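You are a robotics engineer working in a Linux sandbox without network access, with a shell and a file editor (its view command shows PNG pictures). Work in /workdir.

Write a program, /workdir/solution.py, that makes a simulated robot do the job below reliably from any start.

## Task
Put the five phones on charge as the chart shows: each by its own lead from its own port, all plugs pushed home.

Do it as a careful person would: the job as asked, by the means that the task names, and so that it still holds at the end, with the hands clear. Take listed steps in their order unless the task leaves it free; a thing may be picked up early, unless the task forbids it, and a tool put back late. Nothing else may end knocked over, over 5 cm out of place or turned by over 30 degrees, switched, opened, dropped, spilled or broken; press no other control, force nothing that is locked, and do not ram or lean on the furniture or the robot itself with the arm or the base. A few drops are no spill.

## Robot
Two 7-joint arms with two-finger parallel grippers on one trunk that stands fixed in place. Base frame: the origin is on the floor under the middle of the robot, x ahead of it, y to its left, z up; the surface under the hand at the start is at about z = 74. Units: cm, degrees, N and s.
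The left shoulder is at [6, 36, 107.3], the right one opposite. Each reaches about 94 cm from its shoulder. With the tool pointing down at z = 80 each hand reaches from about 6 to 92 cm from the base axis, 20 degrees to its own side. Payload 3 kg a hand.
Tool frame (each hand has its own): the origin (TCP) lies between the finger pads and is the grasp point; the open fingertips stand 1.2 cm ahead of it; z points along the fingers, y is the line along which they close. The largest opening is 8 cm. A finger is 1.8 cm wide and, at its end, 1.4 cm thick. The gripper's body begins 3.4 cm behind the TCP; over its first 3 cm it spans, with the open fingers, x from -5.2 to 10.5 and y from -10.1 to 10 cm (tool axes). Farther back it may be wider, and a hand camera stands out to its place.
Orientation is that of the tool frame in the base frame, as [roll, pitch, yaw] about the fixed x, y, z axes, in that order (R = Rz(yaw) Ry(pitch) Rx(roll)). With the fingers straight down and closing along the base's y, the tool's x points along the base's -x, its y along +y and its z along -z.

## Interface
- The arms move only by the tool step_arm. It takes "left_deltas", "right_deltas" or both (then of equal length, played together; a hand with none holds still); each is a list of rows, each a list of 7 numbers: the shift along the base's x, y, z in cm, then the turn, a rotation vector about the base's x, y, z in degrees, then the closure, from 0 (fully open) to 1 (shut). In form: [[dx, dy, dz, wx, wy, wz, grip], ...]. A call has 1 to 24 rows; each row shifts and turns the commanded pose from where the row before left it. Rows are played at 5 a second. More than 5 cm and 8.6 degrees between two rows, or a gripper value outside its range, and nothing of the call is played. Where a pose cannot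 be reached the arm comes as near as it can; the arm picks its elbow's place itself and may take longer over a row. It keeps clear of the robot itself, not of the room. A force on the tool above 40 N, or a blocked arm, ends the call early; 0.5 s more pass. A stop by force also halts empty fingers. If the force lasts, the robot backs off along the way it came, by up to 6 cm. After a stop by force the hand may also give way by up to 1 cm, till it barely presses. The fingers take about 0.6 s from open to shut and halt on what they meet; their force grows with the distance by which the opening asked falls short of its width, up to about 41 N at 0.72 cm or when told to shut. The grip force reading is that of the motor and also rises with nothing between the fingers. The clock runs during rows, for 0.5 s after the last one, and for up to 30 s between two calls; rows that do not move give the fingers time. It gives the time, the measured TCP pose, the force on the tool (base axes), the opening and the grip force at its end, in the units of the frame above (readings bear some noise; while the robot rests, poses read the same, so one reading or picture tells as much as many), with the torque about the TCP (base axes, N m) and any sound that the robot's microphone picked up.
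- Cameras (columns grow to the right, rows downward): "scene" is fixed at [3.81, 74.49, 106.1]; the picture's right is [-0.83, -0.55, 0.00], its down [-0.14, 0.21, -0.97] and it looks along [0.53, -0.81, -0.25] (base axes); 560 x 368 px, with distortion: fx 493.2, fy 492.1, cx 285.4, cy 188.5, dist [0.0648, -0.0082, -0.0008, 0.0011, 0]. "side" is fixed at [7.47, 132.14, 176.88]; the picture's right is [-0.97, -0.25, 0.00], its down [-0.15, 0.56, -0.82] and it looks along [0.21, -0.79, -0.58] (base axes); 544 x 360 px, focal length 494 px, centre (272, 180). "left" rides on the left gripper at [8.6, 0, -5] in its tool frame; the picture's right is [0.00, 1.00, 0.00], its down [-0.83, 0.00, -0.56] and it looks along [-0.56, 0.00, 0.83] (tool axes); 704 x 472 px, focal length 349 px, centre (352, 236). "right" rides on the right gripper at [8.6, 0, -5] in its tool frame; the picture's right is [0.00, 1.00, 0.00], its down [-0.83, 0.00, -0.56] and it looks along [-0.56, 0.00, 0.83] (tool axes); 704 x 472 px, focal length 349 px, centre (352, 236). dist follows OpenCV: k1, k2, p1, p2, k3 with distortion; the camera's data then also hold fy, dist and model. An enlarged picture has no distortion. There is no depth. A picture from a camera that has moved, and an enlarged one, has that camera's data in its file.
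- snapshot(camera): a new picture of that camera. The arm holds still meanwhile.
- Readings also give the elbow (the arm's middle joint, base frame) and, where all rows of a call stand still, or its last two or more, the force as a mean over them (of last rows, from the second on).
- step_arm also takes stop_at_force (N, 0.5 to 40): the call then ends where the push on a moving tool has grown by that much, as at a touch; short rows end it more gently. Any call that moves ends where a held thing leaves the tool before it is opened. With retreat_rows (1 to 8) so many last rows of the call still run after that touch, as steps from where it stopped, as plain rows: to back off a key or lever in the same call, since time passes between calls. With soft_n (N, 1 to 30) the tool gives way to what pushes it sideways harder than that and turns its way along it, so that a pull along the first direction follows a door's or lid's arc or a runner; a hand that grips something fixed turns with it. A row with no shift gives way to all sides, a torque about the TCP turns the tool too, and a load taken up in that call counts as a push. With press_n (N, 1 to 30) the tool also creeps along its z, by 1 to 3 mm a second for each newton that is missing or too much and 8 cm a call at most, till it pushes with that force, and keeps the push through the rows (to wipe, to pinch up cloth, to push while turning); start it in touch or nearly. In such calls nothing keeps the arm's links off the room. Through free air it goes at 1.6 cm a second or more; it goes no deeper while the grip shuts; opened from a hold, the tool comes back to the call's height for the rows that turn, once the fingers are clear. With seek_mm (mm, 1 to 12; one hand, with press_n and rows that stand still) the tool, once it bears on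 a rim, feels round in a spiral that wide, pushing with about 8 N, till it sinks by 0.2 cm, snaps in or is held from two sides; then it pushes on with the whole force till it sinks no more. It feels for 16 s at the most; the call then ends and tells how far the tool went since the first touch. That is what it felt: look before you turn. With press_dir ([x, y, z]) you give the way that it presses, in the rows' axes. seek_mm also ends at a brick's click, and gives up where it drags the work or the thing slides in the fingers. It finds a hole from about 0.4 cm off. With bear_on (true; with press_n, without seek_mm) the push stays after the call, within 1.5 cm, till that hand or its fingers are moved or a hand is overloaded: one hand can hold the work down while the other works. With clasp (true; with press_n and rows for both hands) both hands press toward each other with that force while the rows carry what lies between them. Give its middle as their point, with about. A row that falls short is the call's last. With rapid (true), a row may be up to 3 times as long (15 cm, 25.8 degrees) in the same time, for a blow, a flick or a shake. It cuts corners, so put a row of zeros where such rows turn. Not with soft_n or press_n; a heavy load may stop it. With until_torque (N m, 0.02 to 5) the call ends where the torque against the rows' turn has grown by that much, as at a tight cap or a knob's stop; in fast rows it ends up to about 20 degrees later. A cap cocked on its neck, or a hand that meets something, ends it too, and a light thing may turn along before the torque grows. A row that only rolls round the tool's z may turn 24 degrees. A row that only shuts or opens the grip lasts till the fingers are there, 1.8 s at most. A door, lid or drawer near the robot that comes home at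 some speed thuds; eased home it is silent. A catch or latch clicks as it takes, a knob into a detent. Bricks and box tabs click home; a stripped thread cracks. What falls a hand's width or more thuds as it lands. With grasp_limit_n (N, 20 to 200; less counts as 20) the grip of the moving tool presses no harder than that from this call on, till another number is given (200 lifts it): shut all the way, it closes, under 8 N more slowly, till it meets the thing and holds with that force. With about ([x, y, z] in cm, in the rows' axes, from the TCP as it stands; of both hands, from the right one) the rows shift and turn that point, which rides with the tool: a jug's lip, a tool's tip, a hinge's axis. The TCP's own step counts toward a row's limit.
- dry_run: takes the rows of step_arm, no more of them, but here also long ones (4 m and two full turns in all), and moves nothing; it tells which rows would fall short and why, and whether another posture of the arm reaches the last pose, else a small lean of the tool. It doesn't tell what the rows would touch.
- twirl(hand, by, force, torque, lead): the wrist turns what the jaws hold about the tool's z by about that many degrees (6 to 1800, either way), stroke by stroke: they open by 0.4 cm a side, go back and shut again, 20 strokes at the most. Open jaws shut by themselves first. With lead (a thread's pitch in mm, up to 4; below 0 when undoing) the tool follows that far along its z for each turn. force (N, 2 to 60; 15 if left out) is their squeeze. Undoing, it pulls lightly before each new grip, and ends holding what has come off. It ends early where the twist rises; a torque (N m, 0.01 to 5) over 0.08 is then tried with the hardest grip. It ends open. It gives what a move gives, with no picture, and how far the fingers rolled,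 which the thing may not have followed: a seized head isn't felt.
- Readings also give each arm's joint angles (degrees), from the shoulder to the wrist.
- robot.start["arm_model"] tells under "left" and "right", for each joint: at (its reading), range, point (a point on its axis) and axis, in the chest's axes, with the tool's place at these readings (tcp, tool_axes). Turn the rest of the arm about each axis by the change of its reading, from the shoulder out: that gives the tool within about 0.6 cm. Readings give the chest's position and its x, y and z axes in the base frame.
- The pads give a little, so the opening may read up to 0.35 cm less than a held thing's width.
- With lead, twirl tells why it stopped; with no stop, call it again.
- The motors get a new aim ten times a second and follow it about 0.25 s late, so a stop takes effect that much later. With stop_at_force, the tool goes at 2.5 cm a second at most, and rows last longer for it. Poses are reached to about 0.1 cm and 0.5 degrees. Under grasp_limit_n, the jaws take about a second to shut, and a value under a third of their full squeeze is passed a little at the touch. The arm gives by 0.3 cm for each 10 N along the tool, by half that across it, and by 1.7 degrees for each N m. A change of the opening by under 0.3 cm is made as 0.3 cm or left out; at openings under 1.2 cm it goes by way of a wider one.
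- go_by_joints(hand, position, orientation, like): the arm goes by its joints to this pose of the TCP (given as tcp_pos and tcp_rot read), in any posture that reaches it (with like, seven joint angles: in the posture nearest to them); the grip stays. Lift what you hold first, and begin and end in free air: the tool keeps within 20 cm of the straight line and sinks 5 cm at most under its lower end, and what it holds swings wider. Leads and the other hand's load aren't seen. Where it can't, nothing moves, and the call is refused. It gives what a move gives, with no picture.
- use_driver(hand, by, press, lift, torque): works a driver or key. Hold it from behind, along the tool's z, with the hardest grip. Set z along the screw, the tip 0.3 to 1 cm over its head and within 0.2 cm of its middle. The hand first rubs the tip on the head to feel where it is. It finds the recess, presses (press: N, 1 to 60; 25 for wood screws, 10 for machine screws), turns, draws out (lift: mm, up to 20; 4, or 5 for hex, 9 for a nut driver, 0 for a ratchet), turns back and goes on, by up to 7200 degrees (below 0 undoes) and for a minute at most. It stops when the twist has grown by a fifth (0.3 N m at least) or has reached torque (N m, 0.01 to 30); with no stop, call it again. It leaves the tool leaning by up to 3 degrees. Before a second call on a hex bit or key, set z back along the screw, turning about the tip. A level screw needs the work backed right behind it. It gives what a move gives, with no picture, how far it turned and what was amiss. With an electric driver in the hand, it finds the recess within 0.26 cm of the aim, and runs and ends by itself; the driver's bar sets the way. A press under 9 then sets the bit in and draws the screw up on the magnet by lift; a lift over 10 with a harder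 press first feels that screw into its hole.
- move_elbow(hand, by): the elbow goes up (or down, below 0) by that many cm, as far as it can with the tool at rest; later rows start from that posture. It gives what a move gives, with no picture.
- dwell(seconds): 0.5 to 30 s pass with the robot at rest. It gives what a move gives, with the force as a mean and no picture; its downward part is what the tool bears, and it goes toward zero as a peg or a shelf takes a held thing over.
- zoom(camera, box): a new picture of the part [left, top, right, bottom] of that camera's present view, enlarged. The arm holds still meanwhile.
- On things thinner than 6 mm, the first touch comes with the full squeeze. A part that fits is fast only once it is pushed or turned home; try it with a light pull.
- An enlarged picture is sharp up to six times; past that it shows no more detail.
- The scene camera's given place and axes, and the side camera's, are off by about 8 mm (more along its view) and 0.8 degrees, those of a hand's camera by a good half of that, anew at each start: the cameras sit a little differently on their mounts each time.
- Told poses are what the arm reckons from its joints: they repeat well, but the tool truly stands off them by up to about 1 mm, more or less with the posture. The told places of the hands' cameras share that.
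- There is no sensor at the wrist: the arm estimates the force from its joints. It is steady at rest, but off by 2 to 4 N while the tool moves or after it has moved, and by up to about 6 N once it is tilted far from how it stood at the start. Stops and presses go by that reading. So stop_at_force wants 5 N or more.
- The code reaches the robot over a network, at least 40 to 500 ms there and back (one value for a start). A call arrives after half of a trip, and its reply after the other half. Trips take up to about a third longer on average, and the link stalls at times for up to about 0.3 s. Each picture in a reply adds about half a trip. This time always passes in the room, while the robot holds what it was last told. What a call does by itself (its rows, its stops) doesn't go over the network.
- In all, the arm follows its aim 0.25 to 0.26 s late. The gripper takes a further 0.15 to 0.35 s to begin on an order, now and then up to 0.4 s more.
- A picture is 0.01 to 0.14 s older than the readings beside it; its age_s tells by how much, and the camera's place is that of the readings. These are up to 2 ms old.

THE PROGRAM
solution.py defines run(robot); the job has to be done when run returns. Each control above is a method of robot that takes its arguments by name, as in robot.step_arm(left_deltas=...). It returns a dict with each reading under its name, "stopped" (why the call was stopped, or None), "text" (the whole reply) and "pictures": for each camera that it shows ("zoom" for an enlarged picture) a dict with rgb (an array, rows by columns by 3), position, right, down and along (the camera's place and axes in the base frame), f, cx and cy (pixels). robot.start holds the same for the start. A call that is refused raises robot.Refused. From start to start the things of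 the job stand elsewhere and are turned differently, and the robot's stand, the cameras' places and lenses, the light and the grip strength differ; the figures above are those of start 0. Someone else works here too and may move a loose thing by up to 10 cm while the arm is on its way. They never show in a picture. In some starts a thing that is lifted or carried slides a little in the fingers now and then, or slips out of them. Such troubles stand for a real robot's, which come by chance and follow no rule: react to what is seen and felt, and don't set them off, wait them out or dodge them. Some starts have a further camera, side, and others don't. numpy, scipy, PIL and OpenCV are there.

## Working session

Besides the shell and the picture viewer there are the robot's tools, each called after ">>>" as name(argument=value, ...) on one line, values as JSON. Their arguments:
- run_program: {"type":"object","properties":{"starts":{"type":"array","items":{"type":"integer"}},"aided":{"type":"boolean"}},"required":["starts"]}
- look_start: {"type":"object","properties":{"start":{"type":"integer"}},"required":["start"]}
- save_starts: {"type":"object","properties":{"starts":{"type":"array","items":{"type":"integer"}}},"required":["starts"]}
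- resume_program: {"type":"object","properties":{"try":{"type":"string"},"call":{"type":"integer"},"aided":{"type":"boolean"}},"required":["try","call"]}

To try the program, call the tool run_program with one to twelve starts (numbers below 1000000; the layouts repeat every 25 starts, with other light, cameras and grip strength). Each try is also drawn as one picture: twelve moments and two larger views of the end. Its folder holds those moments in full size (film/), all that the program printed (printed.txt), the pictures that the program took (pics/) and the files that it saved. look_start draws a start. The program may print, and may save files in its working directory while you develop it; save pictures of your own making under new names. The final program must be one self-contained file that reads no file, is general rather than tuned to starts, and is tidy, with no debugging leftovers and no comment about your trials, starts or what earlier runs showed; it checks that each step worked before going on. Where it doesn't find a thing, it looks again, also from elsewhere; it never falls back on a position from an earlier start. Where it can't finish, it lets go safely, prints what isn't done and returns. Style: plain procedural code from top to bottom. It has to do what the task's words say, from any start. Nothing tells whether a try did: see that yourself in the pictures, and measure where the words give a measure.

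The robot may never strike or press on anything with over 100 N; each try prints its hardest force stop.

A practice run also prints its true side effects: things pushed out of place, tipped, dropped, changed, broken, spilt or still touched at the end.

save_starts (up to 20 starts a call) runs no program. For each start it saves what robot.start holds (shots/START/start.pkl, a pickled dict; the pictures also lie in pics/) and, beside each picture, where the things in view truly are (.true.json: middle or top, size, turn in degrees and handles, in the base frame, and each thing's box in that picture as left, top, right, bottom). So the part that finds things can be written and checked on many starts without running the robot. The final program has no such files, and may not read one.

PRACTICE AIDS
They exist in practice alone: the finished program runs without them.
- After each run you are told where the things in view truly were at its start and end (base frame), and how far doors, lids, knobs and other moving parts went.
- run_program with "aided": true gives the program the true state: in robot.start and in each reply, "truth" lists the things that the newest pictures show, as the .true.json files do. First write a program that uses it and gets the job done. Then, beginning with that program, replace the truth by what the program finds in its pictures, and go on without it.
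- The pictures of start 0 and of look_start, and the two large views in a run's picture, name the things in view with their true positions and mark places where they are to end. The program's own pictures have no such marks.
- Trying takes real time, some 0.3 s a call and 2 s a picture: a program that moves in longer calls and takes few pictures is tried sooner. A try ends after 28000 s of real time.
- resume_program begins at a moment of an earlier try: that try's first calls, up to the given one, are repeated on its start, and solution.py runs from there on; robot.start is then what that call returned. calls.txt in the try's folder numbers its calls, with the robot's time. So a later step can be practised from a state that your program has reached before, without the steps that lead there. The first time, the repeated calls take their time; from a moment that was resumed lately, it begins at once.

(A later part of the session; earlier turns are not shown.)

View /workdir/view/a.png

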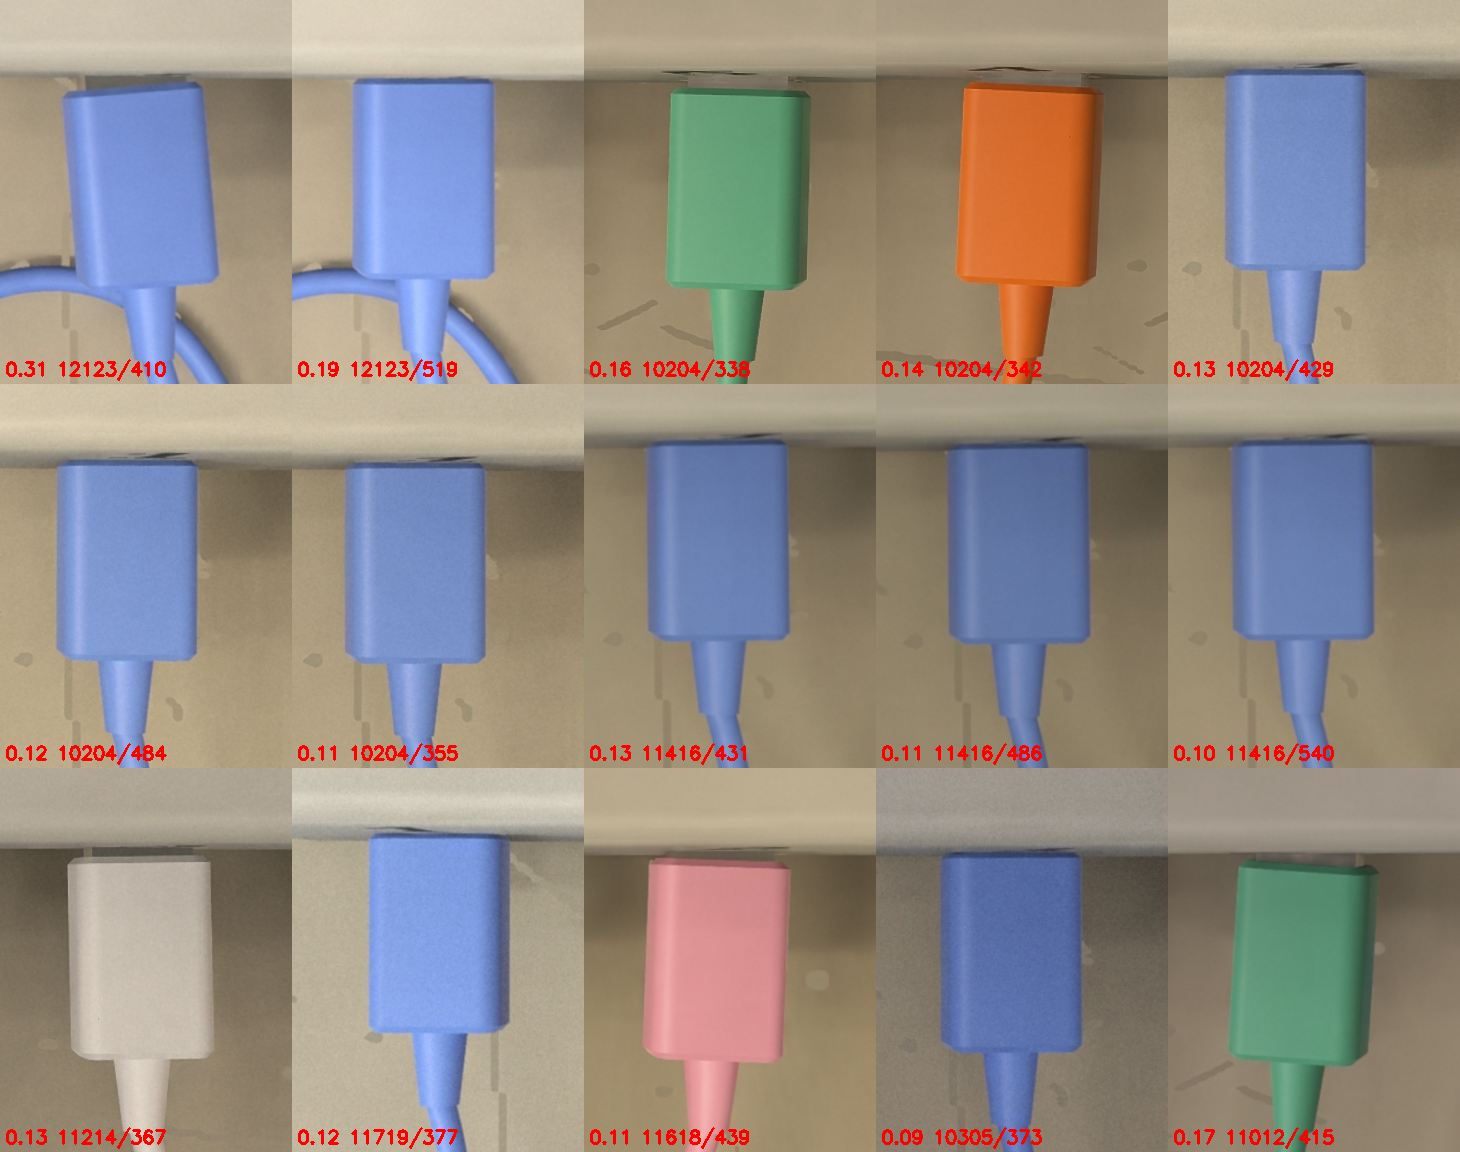

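```bash
cd /workdir && cat > gx.py <<'EOF'
import pickle,numpy as np,cv2,sys
from solution import *
D=pickle.load(open('gd.pkl','rb'))
def new_gap(pic, socket, kind, TOL, DIM, SHARP):
    step, half = 0.01, PLUGS[kind]["width"] / 2
    along, across = np.arange(-4.4, 1.0, step), np.arange(-half - 1.3, half + 1.3, step)
    top = np.nan_to_num(sample(pic["rgb"], project(pic, laid_out(socket + 0.4 * UP, 0, along, across))))
    top = cv2.GaussianBlur(np.log(top + 12), (0, 0), 1.5)
    body, beside = top[:, np.abs(across) < half + 0.4], top[:, np.abs(across) > half + 0.5].mean(1)
    edges = np.linalg.norm(np.gradient(beside - DIM*beside.mean(1,keepdims=True), axis=0), axis=1)
    if SHARP: edges -= median_filter(edges, SHARP)
    edges += 2 * np.interp(along + PLUGS[kind]["border"], along, edges)
    face = np.argmax(edges * (np.abs(along + 0.2) < 0.65))
    inside = face - int(0.8 * BODY / step)
    plug = np.median(top[inside:inside + 60, np.abs(across) < 0.4], axis=(0, 1))
    alike = np.linalg.norm(body - plug, axis=2) < np.minimum(TOL,np.linalg.norm(body - np.median(beside[:inside], axis=0), axis=2))
    runs = np.cumprod(alike[inside::-1], axis=0).sum(0) * step
    shoulder = np.percentile(runs[runs > 0.2], 42) if (runs > 0.2).any() else np.inf
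    return float((face - inside) * step + shoulder - BODY)
V=[(9,0,0),(9,0.7,0),(9,0.85,0),(9,0,21),(9,0.7,21),(0.6,0.7,0),(0.45,0.7,0),(0.3,0.7,0)]
R=np.array([[new_gap(*d[1:4],*v) for v in V] for d in D])
np.set_printoptions(precision=2,suppress=True,linewidth=200)
for v,r in zip(V,R.T): print(v,np.percentile(r,[0,1,10,50,75,90]),(r>0.06).sum())
for i in np.argsort(-R.max(1))[:42]: print('%-22s'%D[i][0],D[i][3],R[i],D[i][4] and D[i][4][0][1:])
for i in np.argsort(R.min(1))[:8]: print('%-22s'%D[i][0],D[i][3],R[i],D[i][4] and D[i][4][0][1:])
EOF
python3 gx.py
```

```text
(9, 0, 0) [-0.1  -0.08 -0.03  0.01  0.02  0.04] 48
(9, 0.7, 0) [-0.1  -0.08 -0.04  0.    0.01  0.11] 87
(9, 0.85, 0) [-0.1  -0.09 -0.04 -0.01  0.01  0.52] 104
(9, 0, 21) [-0.11 -0.08 -0.03  0.01  0.02  0.11] 99
(9, 0.7, 21) [-0.1  -0.08 -0.03  0.01  0.51  0.53] 229
(0.6, 0.7, 0) [-0.1  -0.08 -0.04  0.    0.02  0.11] 87
(0.45, 0.7, 0) [-0.1  -0.08 -0.04  0.    0.01  0.1 ] 87
(0.3, 0.7, 0) [-0.1  -0.1  -0.06 -0.01  0.01  0.08] 84
041_start10103/746     oval [0.03 0.   0.   0.03 0.79 0.   0.   0.  ] None
041_start10103/692     oval [ 0.03  0.03 -0.01  0.03  0.71  0.03  0.03  0.03] None
042_start11012/435     oval [0.02 0.53 0.53 0.53 0.53 0.53 0.53 0.63] None
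040_start9418/g382     oval [0.   0.   0.61 0.   0.61 0.   0.   0.  ] (70.2, -90.0, 90)
042_start11517/532     oval [ 0.02  0.02 -0.03  0.02  0.6   0.02  0.02  0.02] None
042_start11517/478     oval [ 0.01  0.01 -0.04  0.01  0.59  0.01  0.01  0.01] None
042_start11517/423     oval [ 0.02  0.02 -0.03  0.02  0.58  0.02  0.02  0.02] None
041_start10507/318     oval [ 0.01 -0.03 -0.03  0.01  0.58 -0.03 -0.03 -0.03] None
038_start8317/g145     oval [ 0.   -0.02 -0.02  0.    0.58 -0.02 -0.02 -0.02] (50.2, -90.0, 90)
041_start10406/352     oval [0.03 0.52 0.52 0.03 0.52 0.52 0.52 0.58] None
041_start10406/327     oval [ 0.04  0.03 -0.01  0.04  0.58  0.03  0.03  0.03] None
040_start9716/g433     oval [0.03 0.53 0.53 0.03 0.53 0.53 0.53 0.57] (60.2, -90.0, 90)
042_start12022/496     oval [0.06 0.06 0.57 0.06 0.57 0.06 0.06 0.06] None
041_start10305/417     oval [ 0.02  0.02 -0.03  0.02  0.57  0.02  0.02  0.02] None
041_start10709/350     oval [ 0.04  0.04 -0.01  0.04  0.57  0.04  0.04  0.04] None
041_start9901/399      oval [ 0.01 -0.02 -0.02  0.01  0.57 -0.02 -0.02 -0.02] None
041_start10507/343     oval [0.08 0.08 0.57 0.08 0.57 0.08 0.08 0.08] None
041_start9901/424      oval [0.03 0.53 0.53 0.03 0.53 0.53 0.53 0.56] None
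042_start12022/526     oval [0.03 0.03 0.56 0.03 0.56 0.03 0.03 0.03] None
040_start9418/g320     oval [ 0.    0.   -0.04  0.    0.56  0.    0.    0.  ] (70.2, -90.0, 90)
042_start11012/411     oval [ 0.01  0.01 -0.04  0.01  0.56  0.01  0.01  0.01] None
042_start12022/441     oval [0.04 0.03 0.56 0.04 0.56 0.03 0.03 0.03] None
038_start8317/g243     oval [ 0.   -0.02 -0.03  0.    0.56 -0.02 -0.02 -0.02] (50.2, -90.0, 90)
038_start8317/g044     oval [0.04 0.56 0.56 0.04 0.56 0.56 0.56 0.55] (50.2, -89.0, 90)
041_start10305/378     oval [0.02 0.52 0.52 0.02 0.52 0.52 0.52 0.56] None
038_start8317/g169     oval [0.05 0.56 0.56 0.05 0.56 0.56 0.56 0.55] (50.2, -89.0, 90)
042_start11618/542     oval [ 0.02 -0.01 -0.01  0.02  0.55 -0.01 -0.01 -0.01] None
042_start11012/490     oval [0.01 0.55 0.55 0.55 0.55 0.55 0.55 0.55] None
042_start11315/388     oval [ 0.02 -0.02 -0.02  0.02  0.55 -0.02 -0.02 -0.02] None
038_start8317/g267     oval [0.05 0.55 0.55 0.05 0.55 0.55 0.55 0.54] (50.2, -89.0, 90)
038_start8317/g111     oval [0.05 0.55 0.55 0.05 0.55 0.55 0.55 0.55] (50.2, -89.0, 90)
038_start8317/g087     oval [ 0.   -0.02 -0.02  0.    0.55 -0.02 -0.02 -0.02] (50.2, -90.0, 90)
038_start8317/g115     oval [ 0.05  0.55 -0.01  0.55  0.55  0.55  0.55  0.55] (50.2, -90.0, 90)
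038_start8317/g020     oval [ 0.01 -0.03 -0.03  0.01  0.55 -0.03 -0.03 -0.03] (50.2, -90.0, 90)
039_start7400/g044     oval [0.03 0.55 0.55 0.03 0.55 0.55 0.55 0.55] (55.2, -90.0, 91)
042_start12022/416     oval [ 0.02  0.02 -0.04  0.02  0.55  0.02  0.02  0.02] None
042_start11113/347     oval [0.04 0.04 0.55 0.04 0.55 0.04 0.04 0.05] None
041_start10810/376     oval [-0.04 -0.02 -0.02 -0.04  0.55 -0.02 -0.02 -0.02] None
041_start10305/546     oval [ 0.01 -0.04 -0.05  0.01  0.55 -0.04 -0.04 -0.04] None
041_start10305/491     oval [ 0.01  0.01 -0.04  0.01  0.55  0.01  0.01  0.01] None
042_start11416/520     oval [ 0.01  0.01 -0.04  0.01  0.55  0.01  0.01  0.01] None
042_start11416/410     oval [ 0.01  0.01 -0.03  0.01  0.55  0.01  0.01  0.01] None
042_start11719/433     flat [-0.1  -0.1  -0.09 -0.11 -0.1  -0.1  -0.1  -0.1 ] None
041_start10204/326     oval [-0.03 -0.03  0.01 -0.03 -0.03 -0.03 -0.08 -0.1 ] None
040_start8806/g269     oval [-0.03 -0.03 -0.03 -0.03 -0.03 -0.03 -0.04 -0.1 ] (55.2, -90.0, 90)
041_start10810/384     flat [-0.03 -0.03 -0.03 -0.03 -0.03 -0.03 -0.08 -0.1 ] None
040_start9716/g401     oval [-0.03 -0.03 -0.03 -0.03 -0.03 -0.03 -0.04 -0.1 ] (60.2, -90.0, 90)
040_start9511/g289     oval [-0.03 -0.03 -0.03 -0.03 -0.03 -0.03 -0.04 -0.1 ] (65.2, -90.0, 90)
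040_start9511/g342     oval [-0.03 -0.03 -0.03 -0.03 -0.03 -0.03 -0.03 -0.1 ] (65.2, -90.0, 90)
041_start10204/417     flat [-0.03 -0.03 -0.03 -0.03 -0.03 -0.03 -0.06 -0.1 ] None
```

```bash
cd /workdir && sed -i "s/^D=pickle.load(open('gd.pkl','rb'))/D=[d for d in pickle.load(open('gd.pkl','rb')) if d[3]=='flat']/" gx.py && python3 gx.py
```

```text
(9, 0, 0) [-0.1  -0.08 -0.04  0.    0.01  0.06] 46
(9, 0.7, 0) [-0.1  -0.08 -0.04 -0.01  0.01  0.02] 29
(9, 0.85, 0) [-0.1  -0.09 -0.06 -0.01  0.01  0.02] 20
(9, 0, 21) [-0.11 -0.08 -0.04  0.    0.01  0.07] 44
(9, 0.7, 21) [-0.1  -0.09 -0.04 -0.01  0.01  0.02] 27
(0.6, 0.7, 0) [-0.1  -0.08 -0.04 -0.01  0.01  0.02] 29
(0.45, 0.7, 0) [-0.1  -0.08 -0.04 -0.01  0.01  0.02] 29
(0.3, 0.7, 0) [-0.1  -0.1  -0.07 -0.01  0.01  0.02] 26
040_start9511/g317     flat [-0.01 -0.02  0.31 -0.01 -0.02 -0.02 -0.02 -0.02] (65.3, -90.0, 90)
040_start9511/g370     flat [-0.01 -0.01  0.31 -0.01 -0.01 -0.01 -0.01 -0.01] (65.3, -90.0, 90)
042_start12123/410     flat [0.31 0.24 0.24 0.31 0.23 0.24 0.24 0.22] None
042_start12123/519     flat [0.19 0.19 0.19 0.19 0.19 0.19 0.18 0.01] None
042_start12123/465     flat [0.18 0.18 0.18 0.18 0.18 0.18 0.18 0.04] None
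039_start7400/g040     flat [0.18 0.18 0.18 0.18 0.18 0.18 0.18 0.18] (55.1, -87.0, 90)
038_start8317/g028     flat [0.17 0.17 0.17 0.17 0.17 0.16 0.13 0.05] (50.2, -97.0, 91)
039_start7400/g156     flat [0.17 0.17 0.17 0.17 0.17 0.17 0.17 0.17] (55.1, -87.0, 90)
039_start7400/g098     flat [0.17 0.17 0.17 0.17 0.17 0.17 0.17 0.17] (55.1, -87.0, 90)
042_start11012/415     flat [0.17 0.16 0.16 0.16 0.16 0.17 0.17 0.15] None
040_start8600/g505     flat [0.16 0.16 0.16 0.16 0.16 0.16 0.16 0.15] (55.2, -88.0, 89)
041_start10204/338     flat [0.16 0.15 0.1  0.15 0.15 0.15 0.15 0.14] None
040_start9418/g340     flat [0.14 0.14 0.14 0.14 0.14 0.14 0.15 0.14] (70.2, -86.0, 89)
041_start10204/342     flat [0.14 0.14 0.14 0.14 0.14 0.14 0.1  0.06] None
040_start9511/g309     flat [0.13 0.13 0.12 0.13 0.13 0.13 0.13 0.13] (65.2, -89.0, 90)
042_start11416/431     flat [ 0.13 -0.05 -0.06 -0.05 -0.05 -0.05 -0.05 -0.04] None
042_start11214/367     flat [0.13 0.13 0.13 0.13 0.13 0.13 0.13 0.13] None
041_start10204/429     flat [ 0.13 -0.09 -0.09  0.13 -0.09 -0.09 -0.09 -0.09] None
041_start10204/484     flat [ 0.12  0.12 -0.1   0.12 -0.1   0.12  0.12  0.12] None
042_start11719/377     flat [ 0.12 -0.07 -0.07  0.12  0.12 -0.07 -0.07 -0.07] None
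042_start11618/439     flat [0.11 0.1  0.1  0.11 0.1  0.1  0.1  0.1 ] None
041_start10204/355     flat [ 0.11  0.11 -0.07  0.11 -0.08  0.11  0.11  0.11] None
042_start11416/486     flat [ 0.11  0.11 -0.06  0.11  0.11  0.11  0.11  0.11] None
042_start11416/540     flat [ 0.1   0.1  -0.07  0.1   0.1   0.1   0.1   0.1 ] None
040_start9223/g362     flat [0.1  0.1  0.1  0.1  0.1  0.1  0.1  0.09] (50.2, -91.0, 90)
041_start10305/373     flat [ 0.09 -0.02 -0.03  0.09 -0.03 -0.02 -0.02 -0.02] None
042_start11517/498     flat [ 0.08 -0.05 -0.05  0.08 -0.05 -0.05 -0.05 -0.05] None
041_start10305/438     flat [ 0.08 -0.05 -0.06  0.08 -0.06 -0.05 -0.05 -0.05] None
040_start9607/g499     flat [ 0.08  0.08 -0.07  0.08  0.08  0.08  0.08  0.08] (65.3, -90.0, 89)
040_start9607/g446     flat [0.08 0.08 0.08 0.08 0.08 0.08 0.08 0.08] (65.2, -87.0, 89)
042_start11315/464     flat [ 0.07  0.07 -0.01  0.07  0.07  0.07  0.07  0.07] None
042_start11618/443     flat [ 0.06 -0.03 -0.03  0.07 -0.03 -0.03 -0.03 -0.03] None
041_start10305/512     flat [ 0.06 -0.05 -0.05  0.07 -0.05 -0.05 -0.05 -0.05] None
041_start10305/495     flat [ 0.06  0.06 -0.06  0.07 -0.06  0.06  0.06  0.06] None
041_start10305/361     flat [ 0.07 -0.04 -0.05  0.07 -0.04 -0.04 -0.04 -0.04] None
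042_start11618/508     flat [ 0.06 -0.03 -0.03  0.07 -0.03 -0.03 -0.03 -0.03] None
042_start11517/443     flat [ 0.07  0.07 -0.07  0.07  0.07  0.07  0.07  0.07] None
042_start11315/519     flat [ 0.06  0.06 -0.03  0.06  0.07  0.06  0.06  0.06] None
040_start8701/g364     flat [0.07 0.07 0.07 0.07 0.07 0.07 0.07 0.07] (55.2, -90.0, 90)
042_start12022/437     flat [ 0.07 -0.01 -0.02  0.07 -0.01 -0.01 -0.01 -0.01] None
042_start12022/546     flat [ 0.07 -0.01 -0.02  0.07 -0.02 -0.01 -0.01 -0.01] None
041_start10305/422     flat [ 0.07  0.07 -0.05  0.07  0.07  0.07  0.07  0.07] None
042_start11719/433     flat [-0.1  -0.1  -0.09 -0.11 -0.1  -0.1  -0.1  -0.1 ] None
041_start10204/417     flat [-0.03 -0.03 -0.03 -0.03 -0.03 -0.03 -0.06 -0.1 ] None
041_start10204/484     flat [ 0.12  0.12 -0.1   0.12 -0.1   0.12  0.12  0.12] None
040_start9607/g487     flat [-0.04 -0.04 -0.05 -0.04 -0.05 -0.04 -0.04 -0.1 ] (65.3, -90.0, 90)
040_start9607/g434     flat [-0.03 -0.03 -0.03 -0.03 -0.03 -0.03 -0.04 -0.1 ] (65.3, -90.0, 90)
040_start9418/g390     flat [-0.03 -0.03 -0.03 -0.03 -0.03 -0.03 -0.08 -0.1 ] (70.3, -90.0, 90)
041_start10810/384     flat [-0.03 -0.03 -0.03 -0.03 -0.03 -0.03 -0.08 -0.1 ] None
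042_start11719/373     flat [-0.03 -0.03 -0.09 -0.03 -0.03 -0.03 -0.03 -0.03] None
```

```bash
cd /workdir && cat > gx.py <<'EOF'
import pickle,numpy as np,cv2,sys
from solution import *
D=pickle.load(open('gd.pkl','rb'))
def new_gap(pic, socket, kind):
    step, half = 0.01, PLUGS[kind]["width"] / 2
    along, across = np.arange(-4.4, 1.0, step), np.arange(-half - 1.3, half + 1.3, step)
    top = np.nan_to_num(sample(pic["rgb"], project(pic, laid_out(socket + 0.4 * UP, 0, along, across))))
    top = cv2.GaussianBlur(np.log(top + 12), (0, 0), 1.5)
    body, beside = top[:, np.abs(across) < half + 0.4], top[:, np.abs(across) > half + 0.5].mean(1)
    edges = np.linalg.norm(np.gradient(beside, axis=0), axis=1)
    edges += 2 * np.interp(along + PLUGS[kind]["border"], along, edges)
    face = np.argmax(edges * (np.abs(along + 0.2) < 0.65))
    inside = face - int(0.8 * BODY / step)
    plug = np.median(top[inside:inside + 60, np.abs(across) < 0.4], axis=(0, 1))
    alike = np.linalg.norm(body - plug, axis=2) < np.linalg.norm(body - np.median(beside[:inside], axis=0), axis=2)
    behind, ahead = (np.cumprod(part, axis=0).sum(0) * step for part in (alike[inside::-1], alike[inside:]))
    own=behind>0.2
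    if not own.any(): return [np.inf]*4
    return [np.percentile(behind[own], 42) - 0.2*BODY]+[0.8*BODY-np.percentile(ahead[own], q) for q in (10,15,25)]
R=np.array([new_gap(*d[1:4]) for d in D])
np.set_printoptions(precision=2,suppress=True,linewidth=200)
for r in R.T: print(np.percentile(r,[0,1,10,50,75,90]),(r>0.06).sum())
for i in np.argsort(-R[:,0])[:34]: print('%-22s'%D[i][0],D[i][3],R[i],D[i][4] and D[i][4][0])
print()
for i in np.argsort(R[:,2]-R[:,0])[:10]: print('%-22s'%D[i][0],D[i][3],R[i],D[i][4] and D[i][4][0])
EOF
python3 gx.py; grep -h -A4 PRESS runs/040_*/log.txt | grep "PRESS\|push" | cut -c1-100
```

```text
[-0.1  -0.08 -0.03  0.01  0.02  0.04] 48
[-0.98 -0.87 -0.3   0.01  0.07  0.09] 200
[-0.98 -0.87 -0.3   0.    0.06  0.09] 179
[-0.98 -0.89 -0.31  0.    0.06  0.08] 168
042_start12123/410     flat [0.31 0.22 0.21 0.19] None
042_start12123/519     flat [ 0.19 -0.02 -0.02 -0.03] None
042_start12123/465     flat [ 0.18 -0.03 -0.03 -0.04] None
039_start7400/g040     flat [0.18 0.15 0.15 0.14] ('blue flat plug', 55.1, -87.0, 90)
039_start7400/g098     flat [0.17 0.14 0.14 0.13] ('blue flat plug', 55.1, -87.0, 90)
038_start8317/g028     flat [0.17 0.45 0.17 0.15] ('orange flat plug', 50.2, -97.0, 91)
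042_start11012/415     flat [0.17 0.15 0.14 0.13] None
039_start7400/g156     flat [0.17 0.15 0.14 0.13] ('blue flat plug', 55.1, -87.0, 90)
040_start8600/g505     flat [0.16 0.2  0.2  0.2 ] ('white flat plug', 55.2, -88.0, 89)
041_start10204/338     flat [0.16 0.13 0.12 0.12] None
041_start10204/342     flat [0.14 0.12 0.12 0.12] None
040_start9418/g340     flat [0.14 0.14 0.13 0.11] ('blue flat plug', 70.2, -86.0, 89)
041_start10204/429     flat [0.13 0.11 0.1  0.09] None
040_start9511/g309     flat [0.13 0.19 0.18 0.18] ('white flat plug', 65.2, -89.0, 90)
042_start11214/367     flat [0.13 0.17 0.16 0.16] None
042_start11416/431     flat [0.13 0.11 0.09 0.09] None
041_start10204/484     flat [0.12 0.11 0.1  0.09] None
042_start11719/377     flat [0.12 0.1  0.09 0.08] None
042_start11618/439     flat [0.11 0.18 0.17 0.17] None
042_start11416/486     flat [0.11 0.1  0.08 0.08] None
041_start10204/355     flat [0.11 0.09 0.08 0.07] None
040_start9223/g362     flat [0.1  0.06 0.06 0.06] ('orange flat plug', 50.2, -91.0, 90)
040_start9418/g312     oval [0.1  0.07 0.07 0.05] ('orange oval plug', 70.0, -94.0, 90)
042_start11416/540     flat [0.1  0.1  0.09 0.08] None
041_start10305/373     flat [0.09 0.07 0.06 0.05] None
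042_start11517/498     flat [0.08 0.07 0.07 0.06] None
040_start9607/g499     flat [0.08 0.08 0.07 0.07] ('blue flat plug', 65.3, -90.0, 89)
040_start9607/g446     flat [0.08 0.06 0.05 0.04] ('blue flat plug', 65.2, -87.0, 89)
041_start10507/343     oval [0.08 0.07 0.06 0.05] None
041_start10305/438     flat [0.08 0.08 0.07 0.06] None
042_start12022/546     flat [0.07 0.06 0.05 0.05] None
040_start8701/g364     flat [0.07 0.05 0.04 0.03] ('blue flat plug', 55.2, -90.0, 90)
042_start11315/464     flat [0.07 0.06 0.05 0.04] None
041_start10305/422     flat [0.07 0.05 0.05 0.05] None

040_start9418/g378     oval [ 0.   -0.97 -0.97 -0.97] ('green oval plug', 70.2, -90.0, 90)
040_start9418/g316     oval [-0.01 -0.98 -0.98 -0.98] ('green oval plug', 70.2, -90.0, 90)
040_start9121/g317     oval [ 0.01 -0.92 -0.92 -0.92] ('green oval plug', 70.2, -90.0, 89)
042_start11315/494     oval [ 0.01 -0.91 -0.91 -0.91] None
042_start11315/384     oval [ 0.02 -0.89 -0.89 -0.89] None
042_start11618/419     oval [-0.01 -0.92 -0.92 -0.92] None
042_start11315/439     oval [ 0.01 -0.88 -0.88 -0.88] None
042_start11618/538     oval [-0.   -0.89 -0.89 -0.89] None
042_start11618/483     oval [ 0.   -0.84 -0.84 -0.84] None
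040_start9607/g422     oval [-0.02 -0.84 -0.84 -0.84] ('green oval plug', 65.2, -90.0, 90)
[521 788] PRESS ('white', 'flat')
[527 801]    push 20 False [0.18 0.08 0.  ] 1.52
[382 592] PRESS ('orange', 'flat')
[388 606]    push 20 False [ 0.08 -0.   -0.01] 1.52
[348 571] PRESS ('blue', 'flat')
[354 585]    push 20 False [ 0.17 -0.05 -0.03] 1.51
[357 589] PRESS ('orange', 'oval')
[363 603]    push 20 False [0.29 0.04 0.  ] 1.21
[325 518] PRESS ('white', 'flat')
[331 531]    push 20 False [ 0.12 -0.03 -0.07] 1.5
[454 778] PRESS ('blue', 'flat')
[460 794]    push 20 False [ 0.13 -0.09  0.11] 1.5
[507 846] PRESS ('blue', 'flat')
[513 860]    push 20 False [ 0.01 -0.04 -0.05] 1.5
```

```bash
cd /workdir && wc -l src/*.py && cat src/a_head.py src/b_motion.py
```

```text
  136 src/a_head.py
  117 src/b_motion.py
  170 src/c_fixed.py
  131 src/d_leads.py
   73 src/d_plug_in_hand.py
  146 src/e_survey.py
  516 src/f_handle.py
  185 src/g_run.py
 1474 total
"""Puts five phones on charge as the chart shows. Units: cm, degrees, N; base frame."""
from collections import Counter
from types import SimpleNamespace

import cv2
import numpy as np
from scipy.ndimage import distance_transform_edt, median_filter
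from scipy.optimize import linear_sum_assignment
from scipy.spatial.transform import Rotation

HANDS = ("left", "right")
SIDE = {"left": 1, "right": -1}
UP = np.array([0.0, 0.0, 1.0])

# The robot's hand, in its tool frame.
CAMERA_AT = np.array([8.6, 0.0, -5.05])
CAMERA_AXES = np.array([[0.0, 1.0, 0.0], [-0.8276, 0.0, -0.5613], [-0.5613, 0.0, 0.8276]])
SIGHT_LINE = np.array([-0.8, 0.0, 1.0, 0.0, 0.0, 0.0])
AXES = ("right", "down", "along")
TIP = 1.2
FULL_OPENING = 8.0
FINGER = ((0.0, 1.43), (1.8, 1.6), (2.5, 2.1), (3.5, 2.6), (4.6, 2.6))
SHOULDER, NEAREST, FARTHEST = (6.0, 36.0), 30.0, 78.0
PAD_DEPTH, PAD_EDGE_DEPTH, PAD_EDGE_DROP = 10.12, 9.6, 3.18

# The things of the job.
TABLE = 74.0
SOCKET_Z = TABLE + 3.2
PHONE_TOP = TABLE + 3.9
CHARGER_TOP = TABLE + 5.4
PORT_PITCH = 3.6
CABLE = 0.38
BODY, BEVEL, CORNER = 2.4, 0.08, 0.26
SLEEVE, SLEEVE_RADIUS = 0.9, 0.235
PLUG_SCORE = 1.7
PLUGS = {"flat": dict(width=1.6, height=0.9, nose=0.9, held=1.485, hole=(1.34, 0.58), rim=0.06, border=0.0),
         "oval": dict(width=1.3, height=0.8, nose=0.7, held=1.19, hole=(0.98, 0.40), rim=0.06, border=0.37)}

# The way of working.
GRIP_BACK = 0.2
CARRY_Z = TABLE + 6.8
HOOK_PITCHES = (22.0, 24.0)
PINCH_OPENING, LIGHT_PINCH = 1.4, 0.18
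TRIES, PRESSES = 12, 2
SNUG, PROUD = 0.06, 0.14
HELD_BOX, SEAT_BOX = (-0.42, 0.11, 0.42, 0.67), (-0.25, -0.51, 0.25, -0.17)
PROBES = ((0, 0.02), (0, 0.17), (0, -0.13), (0.12, 0.02), (-0.12, 0.02), (0, 0.32), (0, -0.28))

# Colours as (lightness, red against green, blue against yellow), in log ratios to the table top.
LEAD_TONES = {"blue": (0.04, -0.26, 0.60), "pink": (0.18, 0.28, 0.11), "white": (0.38, -0.04, 0.12),
              "orange": (-0.23, 0.55, -0.95), "green": (-0.09, -0.58, 0.23)}
PHONE_TONES = {"red": (-0.7, 0.99, -0.53), "teal": (-0.55, -0.95, 0.59), "yellow": (-0.35, 0.14, -1.31),
               "purple": (-0.55, 0.30, 0.67), "grey": (-0.13, -0.06, 0.17)}


# ---------------------------------------------------------------- geometry

def heading(yaw):
    return np.array([np.cos(np.radians(yaw)), np.sin(np.radians(yaw)), 0.0])


def bearing(vector):
    return float(np.degrees(np.arctan2(vector[1], vector[0])))


def wrap(angle):
    return (angle + 180.0) % 360.0 - 180.0


def turned(yaw=0.0, pitch=0.0, roll=0.0):
    """Rotation of a thing whose x points along yaw and rises by pitch."""
    return Rotation.from_euler("xyz", [roll, -pitch, yaw], degrees=True)


def hand_turn(yaw=0.0, pitch=0.0, roll=0.0):
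    """Tool rotation with the fingers down and the camera looking along yaw, turned as in turned()."""
    return turned(yaw, pitch, roll) * Rotation.from_euler("xyz", [180, 0, 180], degrees=True)


def pose_at(place, yaw=0.0, pitch=0.0, roll=0.0):
    """A pose, of a hand or of a plug: [x, y, z, yaw, pitch, roll]."""
    return np.array([*place, yaw, pitch, roll], float)


def raised(pose, z):
    return np.array([pose[0], pose[1], z, *pose[3:]])


def camera_over(place, pitch=-34.0):
    """Hand pose that puts its camera at place; by default the camera looks straight down."""
    return pose_at(np.asarray(place, float) - hand_turn(0.0, pitch).apply(CAMERA_AT), 0.0, pitch)


def project(pic, points):
    offset = np.asarray(points, float) - pic["position"]
    depth = np.maximum(offset @ pic["along"], 1e-3)
    return np.stack([pic["cx"] + pic["f"] * (offset @ pic["right"]) / depth,
                     pic["cy"] + pic["f"] * (offset @ pic["down"]) / depth], -1)


def sample(image, pixels):
    """Image values at the given [column, row] places; nan outside the picture."""
    flat = np.asarray(pixels, np.float32).reshape(-1, 2)
    rows = np.zeros((-(-len(flat) // 1024) * 1024, 2), np.float32)
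    rows[:len(flat)] = flat
    values = cv2.remap(image.astype(np.float32), rows.reshape(-1, 1024, 2), None, cv2.INTER_LINEAR,
                       borderMode=cv2.BORDER_CONSTANT, borderValue=(np.nan,) * 4)
    return values.reshape(len(rows), -1)[:len(flat)].reshape(np.shape(pixels)[:-1] + image.shape[2:])


def grid_points(xs, ys, z):
    x, y = np.meshgrid(xs, ys, indexing="ij")
    return np.dstack([x, y, np.full_like(x, z)])


def tones(rgb, table_rgb):
    ratio = np.log((np.asarray(rgb, np.float32) + 4) / (np.asarray(table_rgb, np.float32) + 4))
    red, green, blue = ratio[..., 0], ratio[..., 1], ratio[..., 2]
    return np.stack([(red + green + blue) / 3, red - green, blue - (red + green) / 2], -1)


def ramp(value, low, high):
    return np.clip((value - low) / (high - low), 0.0, 1.0)


def hue_share(tone, wanted, spread=22.0):
    """How much of the wanted colour a pixel holds: 0 for the table or another hue, 1 for all of it."""
    strength = np.hypot(tone[..., 1], tone[..., 2]) / np.hypot(wanted[1], wanted[2])
    off = wrap(np.degrees(np.arctan2(tone[..., 2], tone[..., 1]) - np.arctan2(wanted[2], wanted[1])))
    return np.nan_to_num(np.minimum(strength, 1.0) * ramp(np.abs(off), spread + 6, spread - 6))


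def table_colour(pic, near, far):
    """Colour of the table top between two values of x, below the camera."""
    strip = grid_points(np.linspace(near, far, 30), pic["position"][1] + np.linspace(-14, 14, 60), TABLE)
    return np.nanmedian(sample(pic["rgb"], project(pic, strip)).reshape(-1, 3), axis=0)


# ---------------------------------------------------------------- moving and looking

def tool_pose(place, turn):
    roll, drop, yaw = (turn * hand_turn().inv()).as_euler("xyz", degrees=True)
    return pose_at(place, yaw, -drop, roll)


def hand_pose(job, hand):
    return tool_pose(job.reading[hand + "_tcp_pos"],
                     Rotation.from_euler("xyz", job.reading[hand + "_tcp_rot"], degrees=True))


def from_shoulder(hand, points):
    return np.asarray(points)[..., :2] - [SHOULDER[0], SHOULDER[1] * SIDE[hand]]


def kept_in_reach(hand, poses, nearest=NEAREST, farthest=FARTHEST):
    """The poses, shifted where need be into the ring round the shoulder in which the arm works at ease."""
    poses, offset = np.array(poses), from_shoulder(hand, poses)
    distance = np.linalg.norm(offset, axis=-1, keepdims=True)
    poses[..., :2] += offset * (np.clip(distance, nearest, farthest) / distance - 1)
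    return poses


def rows_through(job, hand, goals, pace):
    """Rows that take a hand through the goal poses, at most pace cm each."""
    rows, start = [], hand_pose(job, hand)
    for goal in goals:
        ends = np.linalg.norm(from_shoulder(hand, [start, goal]), axis=1)
        for count in range(1, 1000):
            way = kept_in_reach(hand, np.linspace(start, goal, count + 1), min(*ends, NEAREST), max(*ends, FARTHEST))
            steps = np.diff(way, axis=0)
            if np.linalg.norm(steps[:, :3], axis=1).max() <= pace and np.abs(steps[0, 3:]).sum() <= 8.4:
                break
        for a, b in zip(way, way[1:]):
            turn = (hand_turn(*b[3:]) * hand_turn(*a[3:]).inv()).as_rotvec(degrees=True)
            rows.append([float(value) for value in (*(b[:3] - a[:3]), *turn, job.closure[hand])])
        start = goal
    return rows


def still_row(job, hand):
    return [0.0] * 6 + [float(job.closure[hand])]


def play(job, rows, **options):
    """Plays the hands' rows together; True unless a call was stopped."""
    count = max(map(len, rows.values()))
    rows = {hand: own + [still_row(job, hand)] * (count - len(own)) for hand, own in rows.items()}
    for first in range(0, count, 24):
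        job.reading = job.robot.step_arm(**{hand + "_deltas": own[first:first + 24] for hand, own in rows.items()},
                                         **options)
        if job.reading["stopped"]:
            return False
    return True


def stands_at(job, hand, pose):
    miss = hand_pose(job, hand) - pose
    return np.linalg.norm(miss[:3]) < 0.5 and np.abs(miss[3:]).max() < 3.0


def move(job, hand, *goals, pace=4.5, **options):
    """Moves a hand through the goal poses; True if it stands at the last one."""
    return play(job, {hand: rows_through(job, hand, goals, pace)}, **options) and stands_at(job, hand, goals[-1])


def swing(job, hand, pose):
    """Takes a hand through free air to pose, with its elbow upright and so off the walls; True if it got there."""
    toward = bearing(from_shoulder(hand, pose))
    upright = [-SIDE[hand] * toward, 0.0, 0.0, 130.0, 0.0, 50.0, SIDE[hand] * float(pose[3] - toward)]
    try:
        job.reading = job.robot.go_by_joints(hand=hand, position=pose[:3].tolist(), like=upright,
                                             orientation=hand_turn(*pose[3:]).as_euler("xyz", degrees=True).tolist())
    except job.robot.Refused:
        return move(job, hand, pose)
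    return stands_at(job, hand, pose)


def shift(job, hand, way, pace, **options):
    """Shifts a hand in a straight line from where it stands; True unless the call was stopped."""
    return move(job, hand, hand_pose(job, hand) + np.r_[way, 0, 0, 0], pace=pace, **options)


def set_opening(job, hand, opening):
    """Opens or shuts the fingers where they are; gives the opening that they come to."""
    job.closure[hand] = 1.0 - opening / FULL_OPENING
    play(job, {hand: [still_row(job, hand)]})
    return job.reading[hand + "_gripper_width"]


def enlarged(job, hand, box):
    """A part of a hand camera's view, given in focal lengths from its centre."""
    f, cx, cy = (job.lens[hand][key] for key in ("f", "cx", "cy"))
    pixels = [int(centre + f * side) for centre, side in zip((cx, cy, cx, cy), box)]
    return job.robot.zoom(camera=hand, box=pixels)["pictures"]["zoom"]


def picture(job, hand, box=None):
    """A picture of a hand's camera, whole or enlarged, with its mount error taken out."""
    pic = enlarged(job, hand, box) if box else job.robot.snapshot(camera=hand)["pictures"][hand]
    turn = Rotation.from_matrix(np.array([pic[axis] for axis in AXES]).T @ CAMERA_AXES)
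    pose = tool_pose(pic["position"] - turn.apply(CAMERA_AT), turn)
    return corrected(dict(pic, table=job.table[hand], pose=pose), job.mount[hand])


def corrected(pic, error):
    right, down, along = (np.asarray(pic[axis], float) for axis in AXES)
    return dict(pic, position=pic["position"] + error[0] * right + error[1] * down + error[2] * along,
                right=right + error[3] * down, down=down - error[3] * right, along=along)


def pad_pictures(job, hand):
    """Enlarged pictures of a hand's two open pads."""
    return [enlarged(job, hand, (middle - 0.31, 0.18, middle + 0.31, 0.6)) for middle in (-0.42, 0.42)]
```

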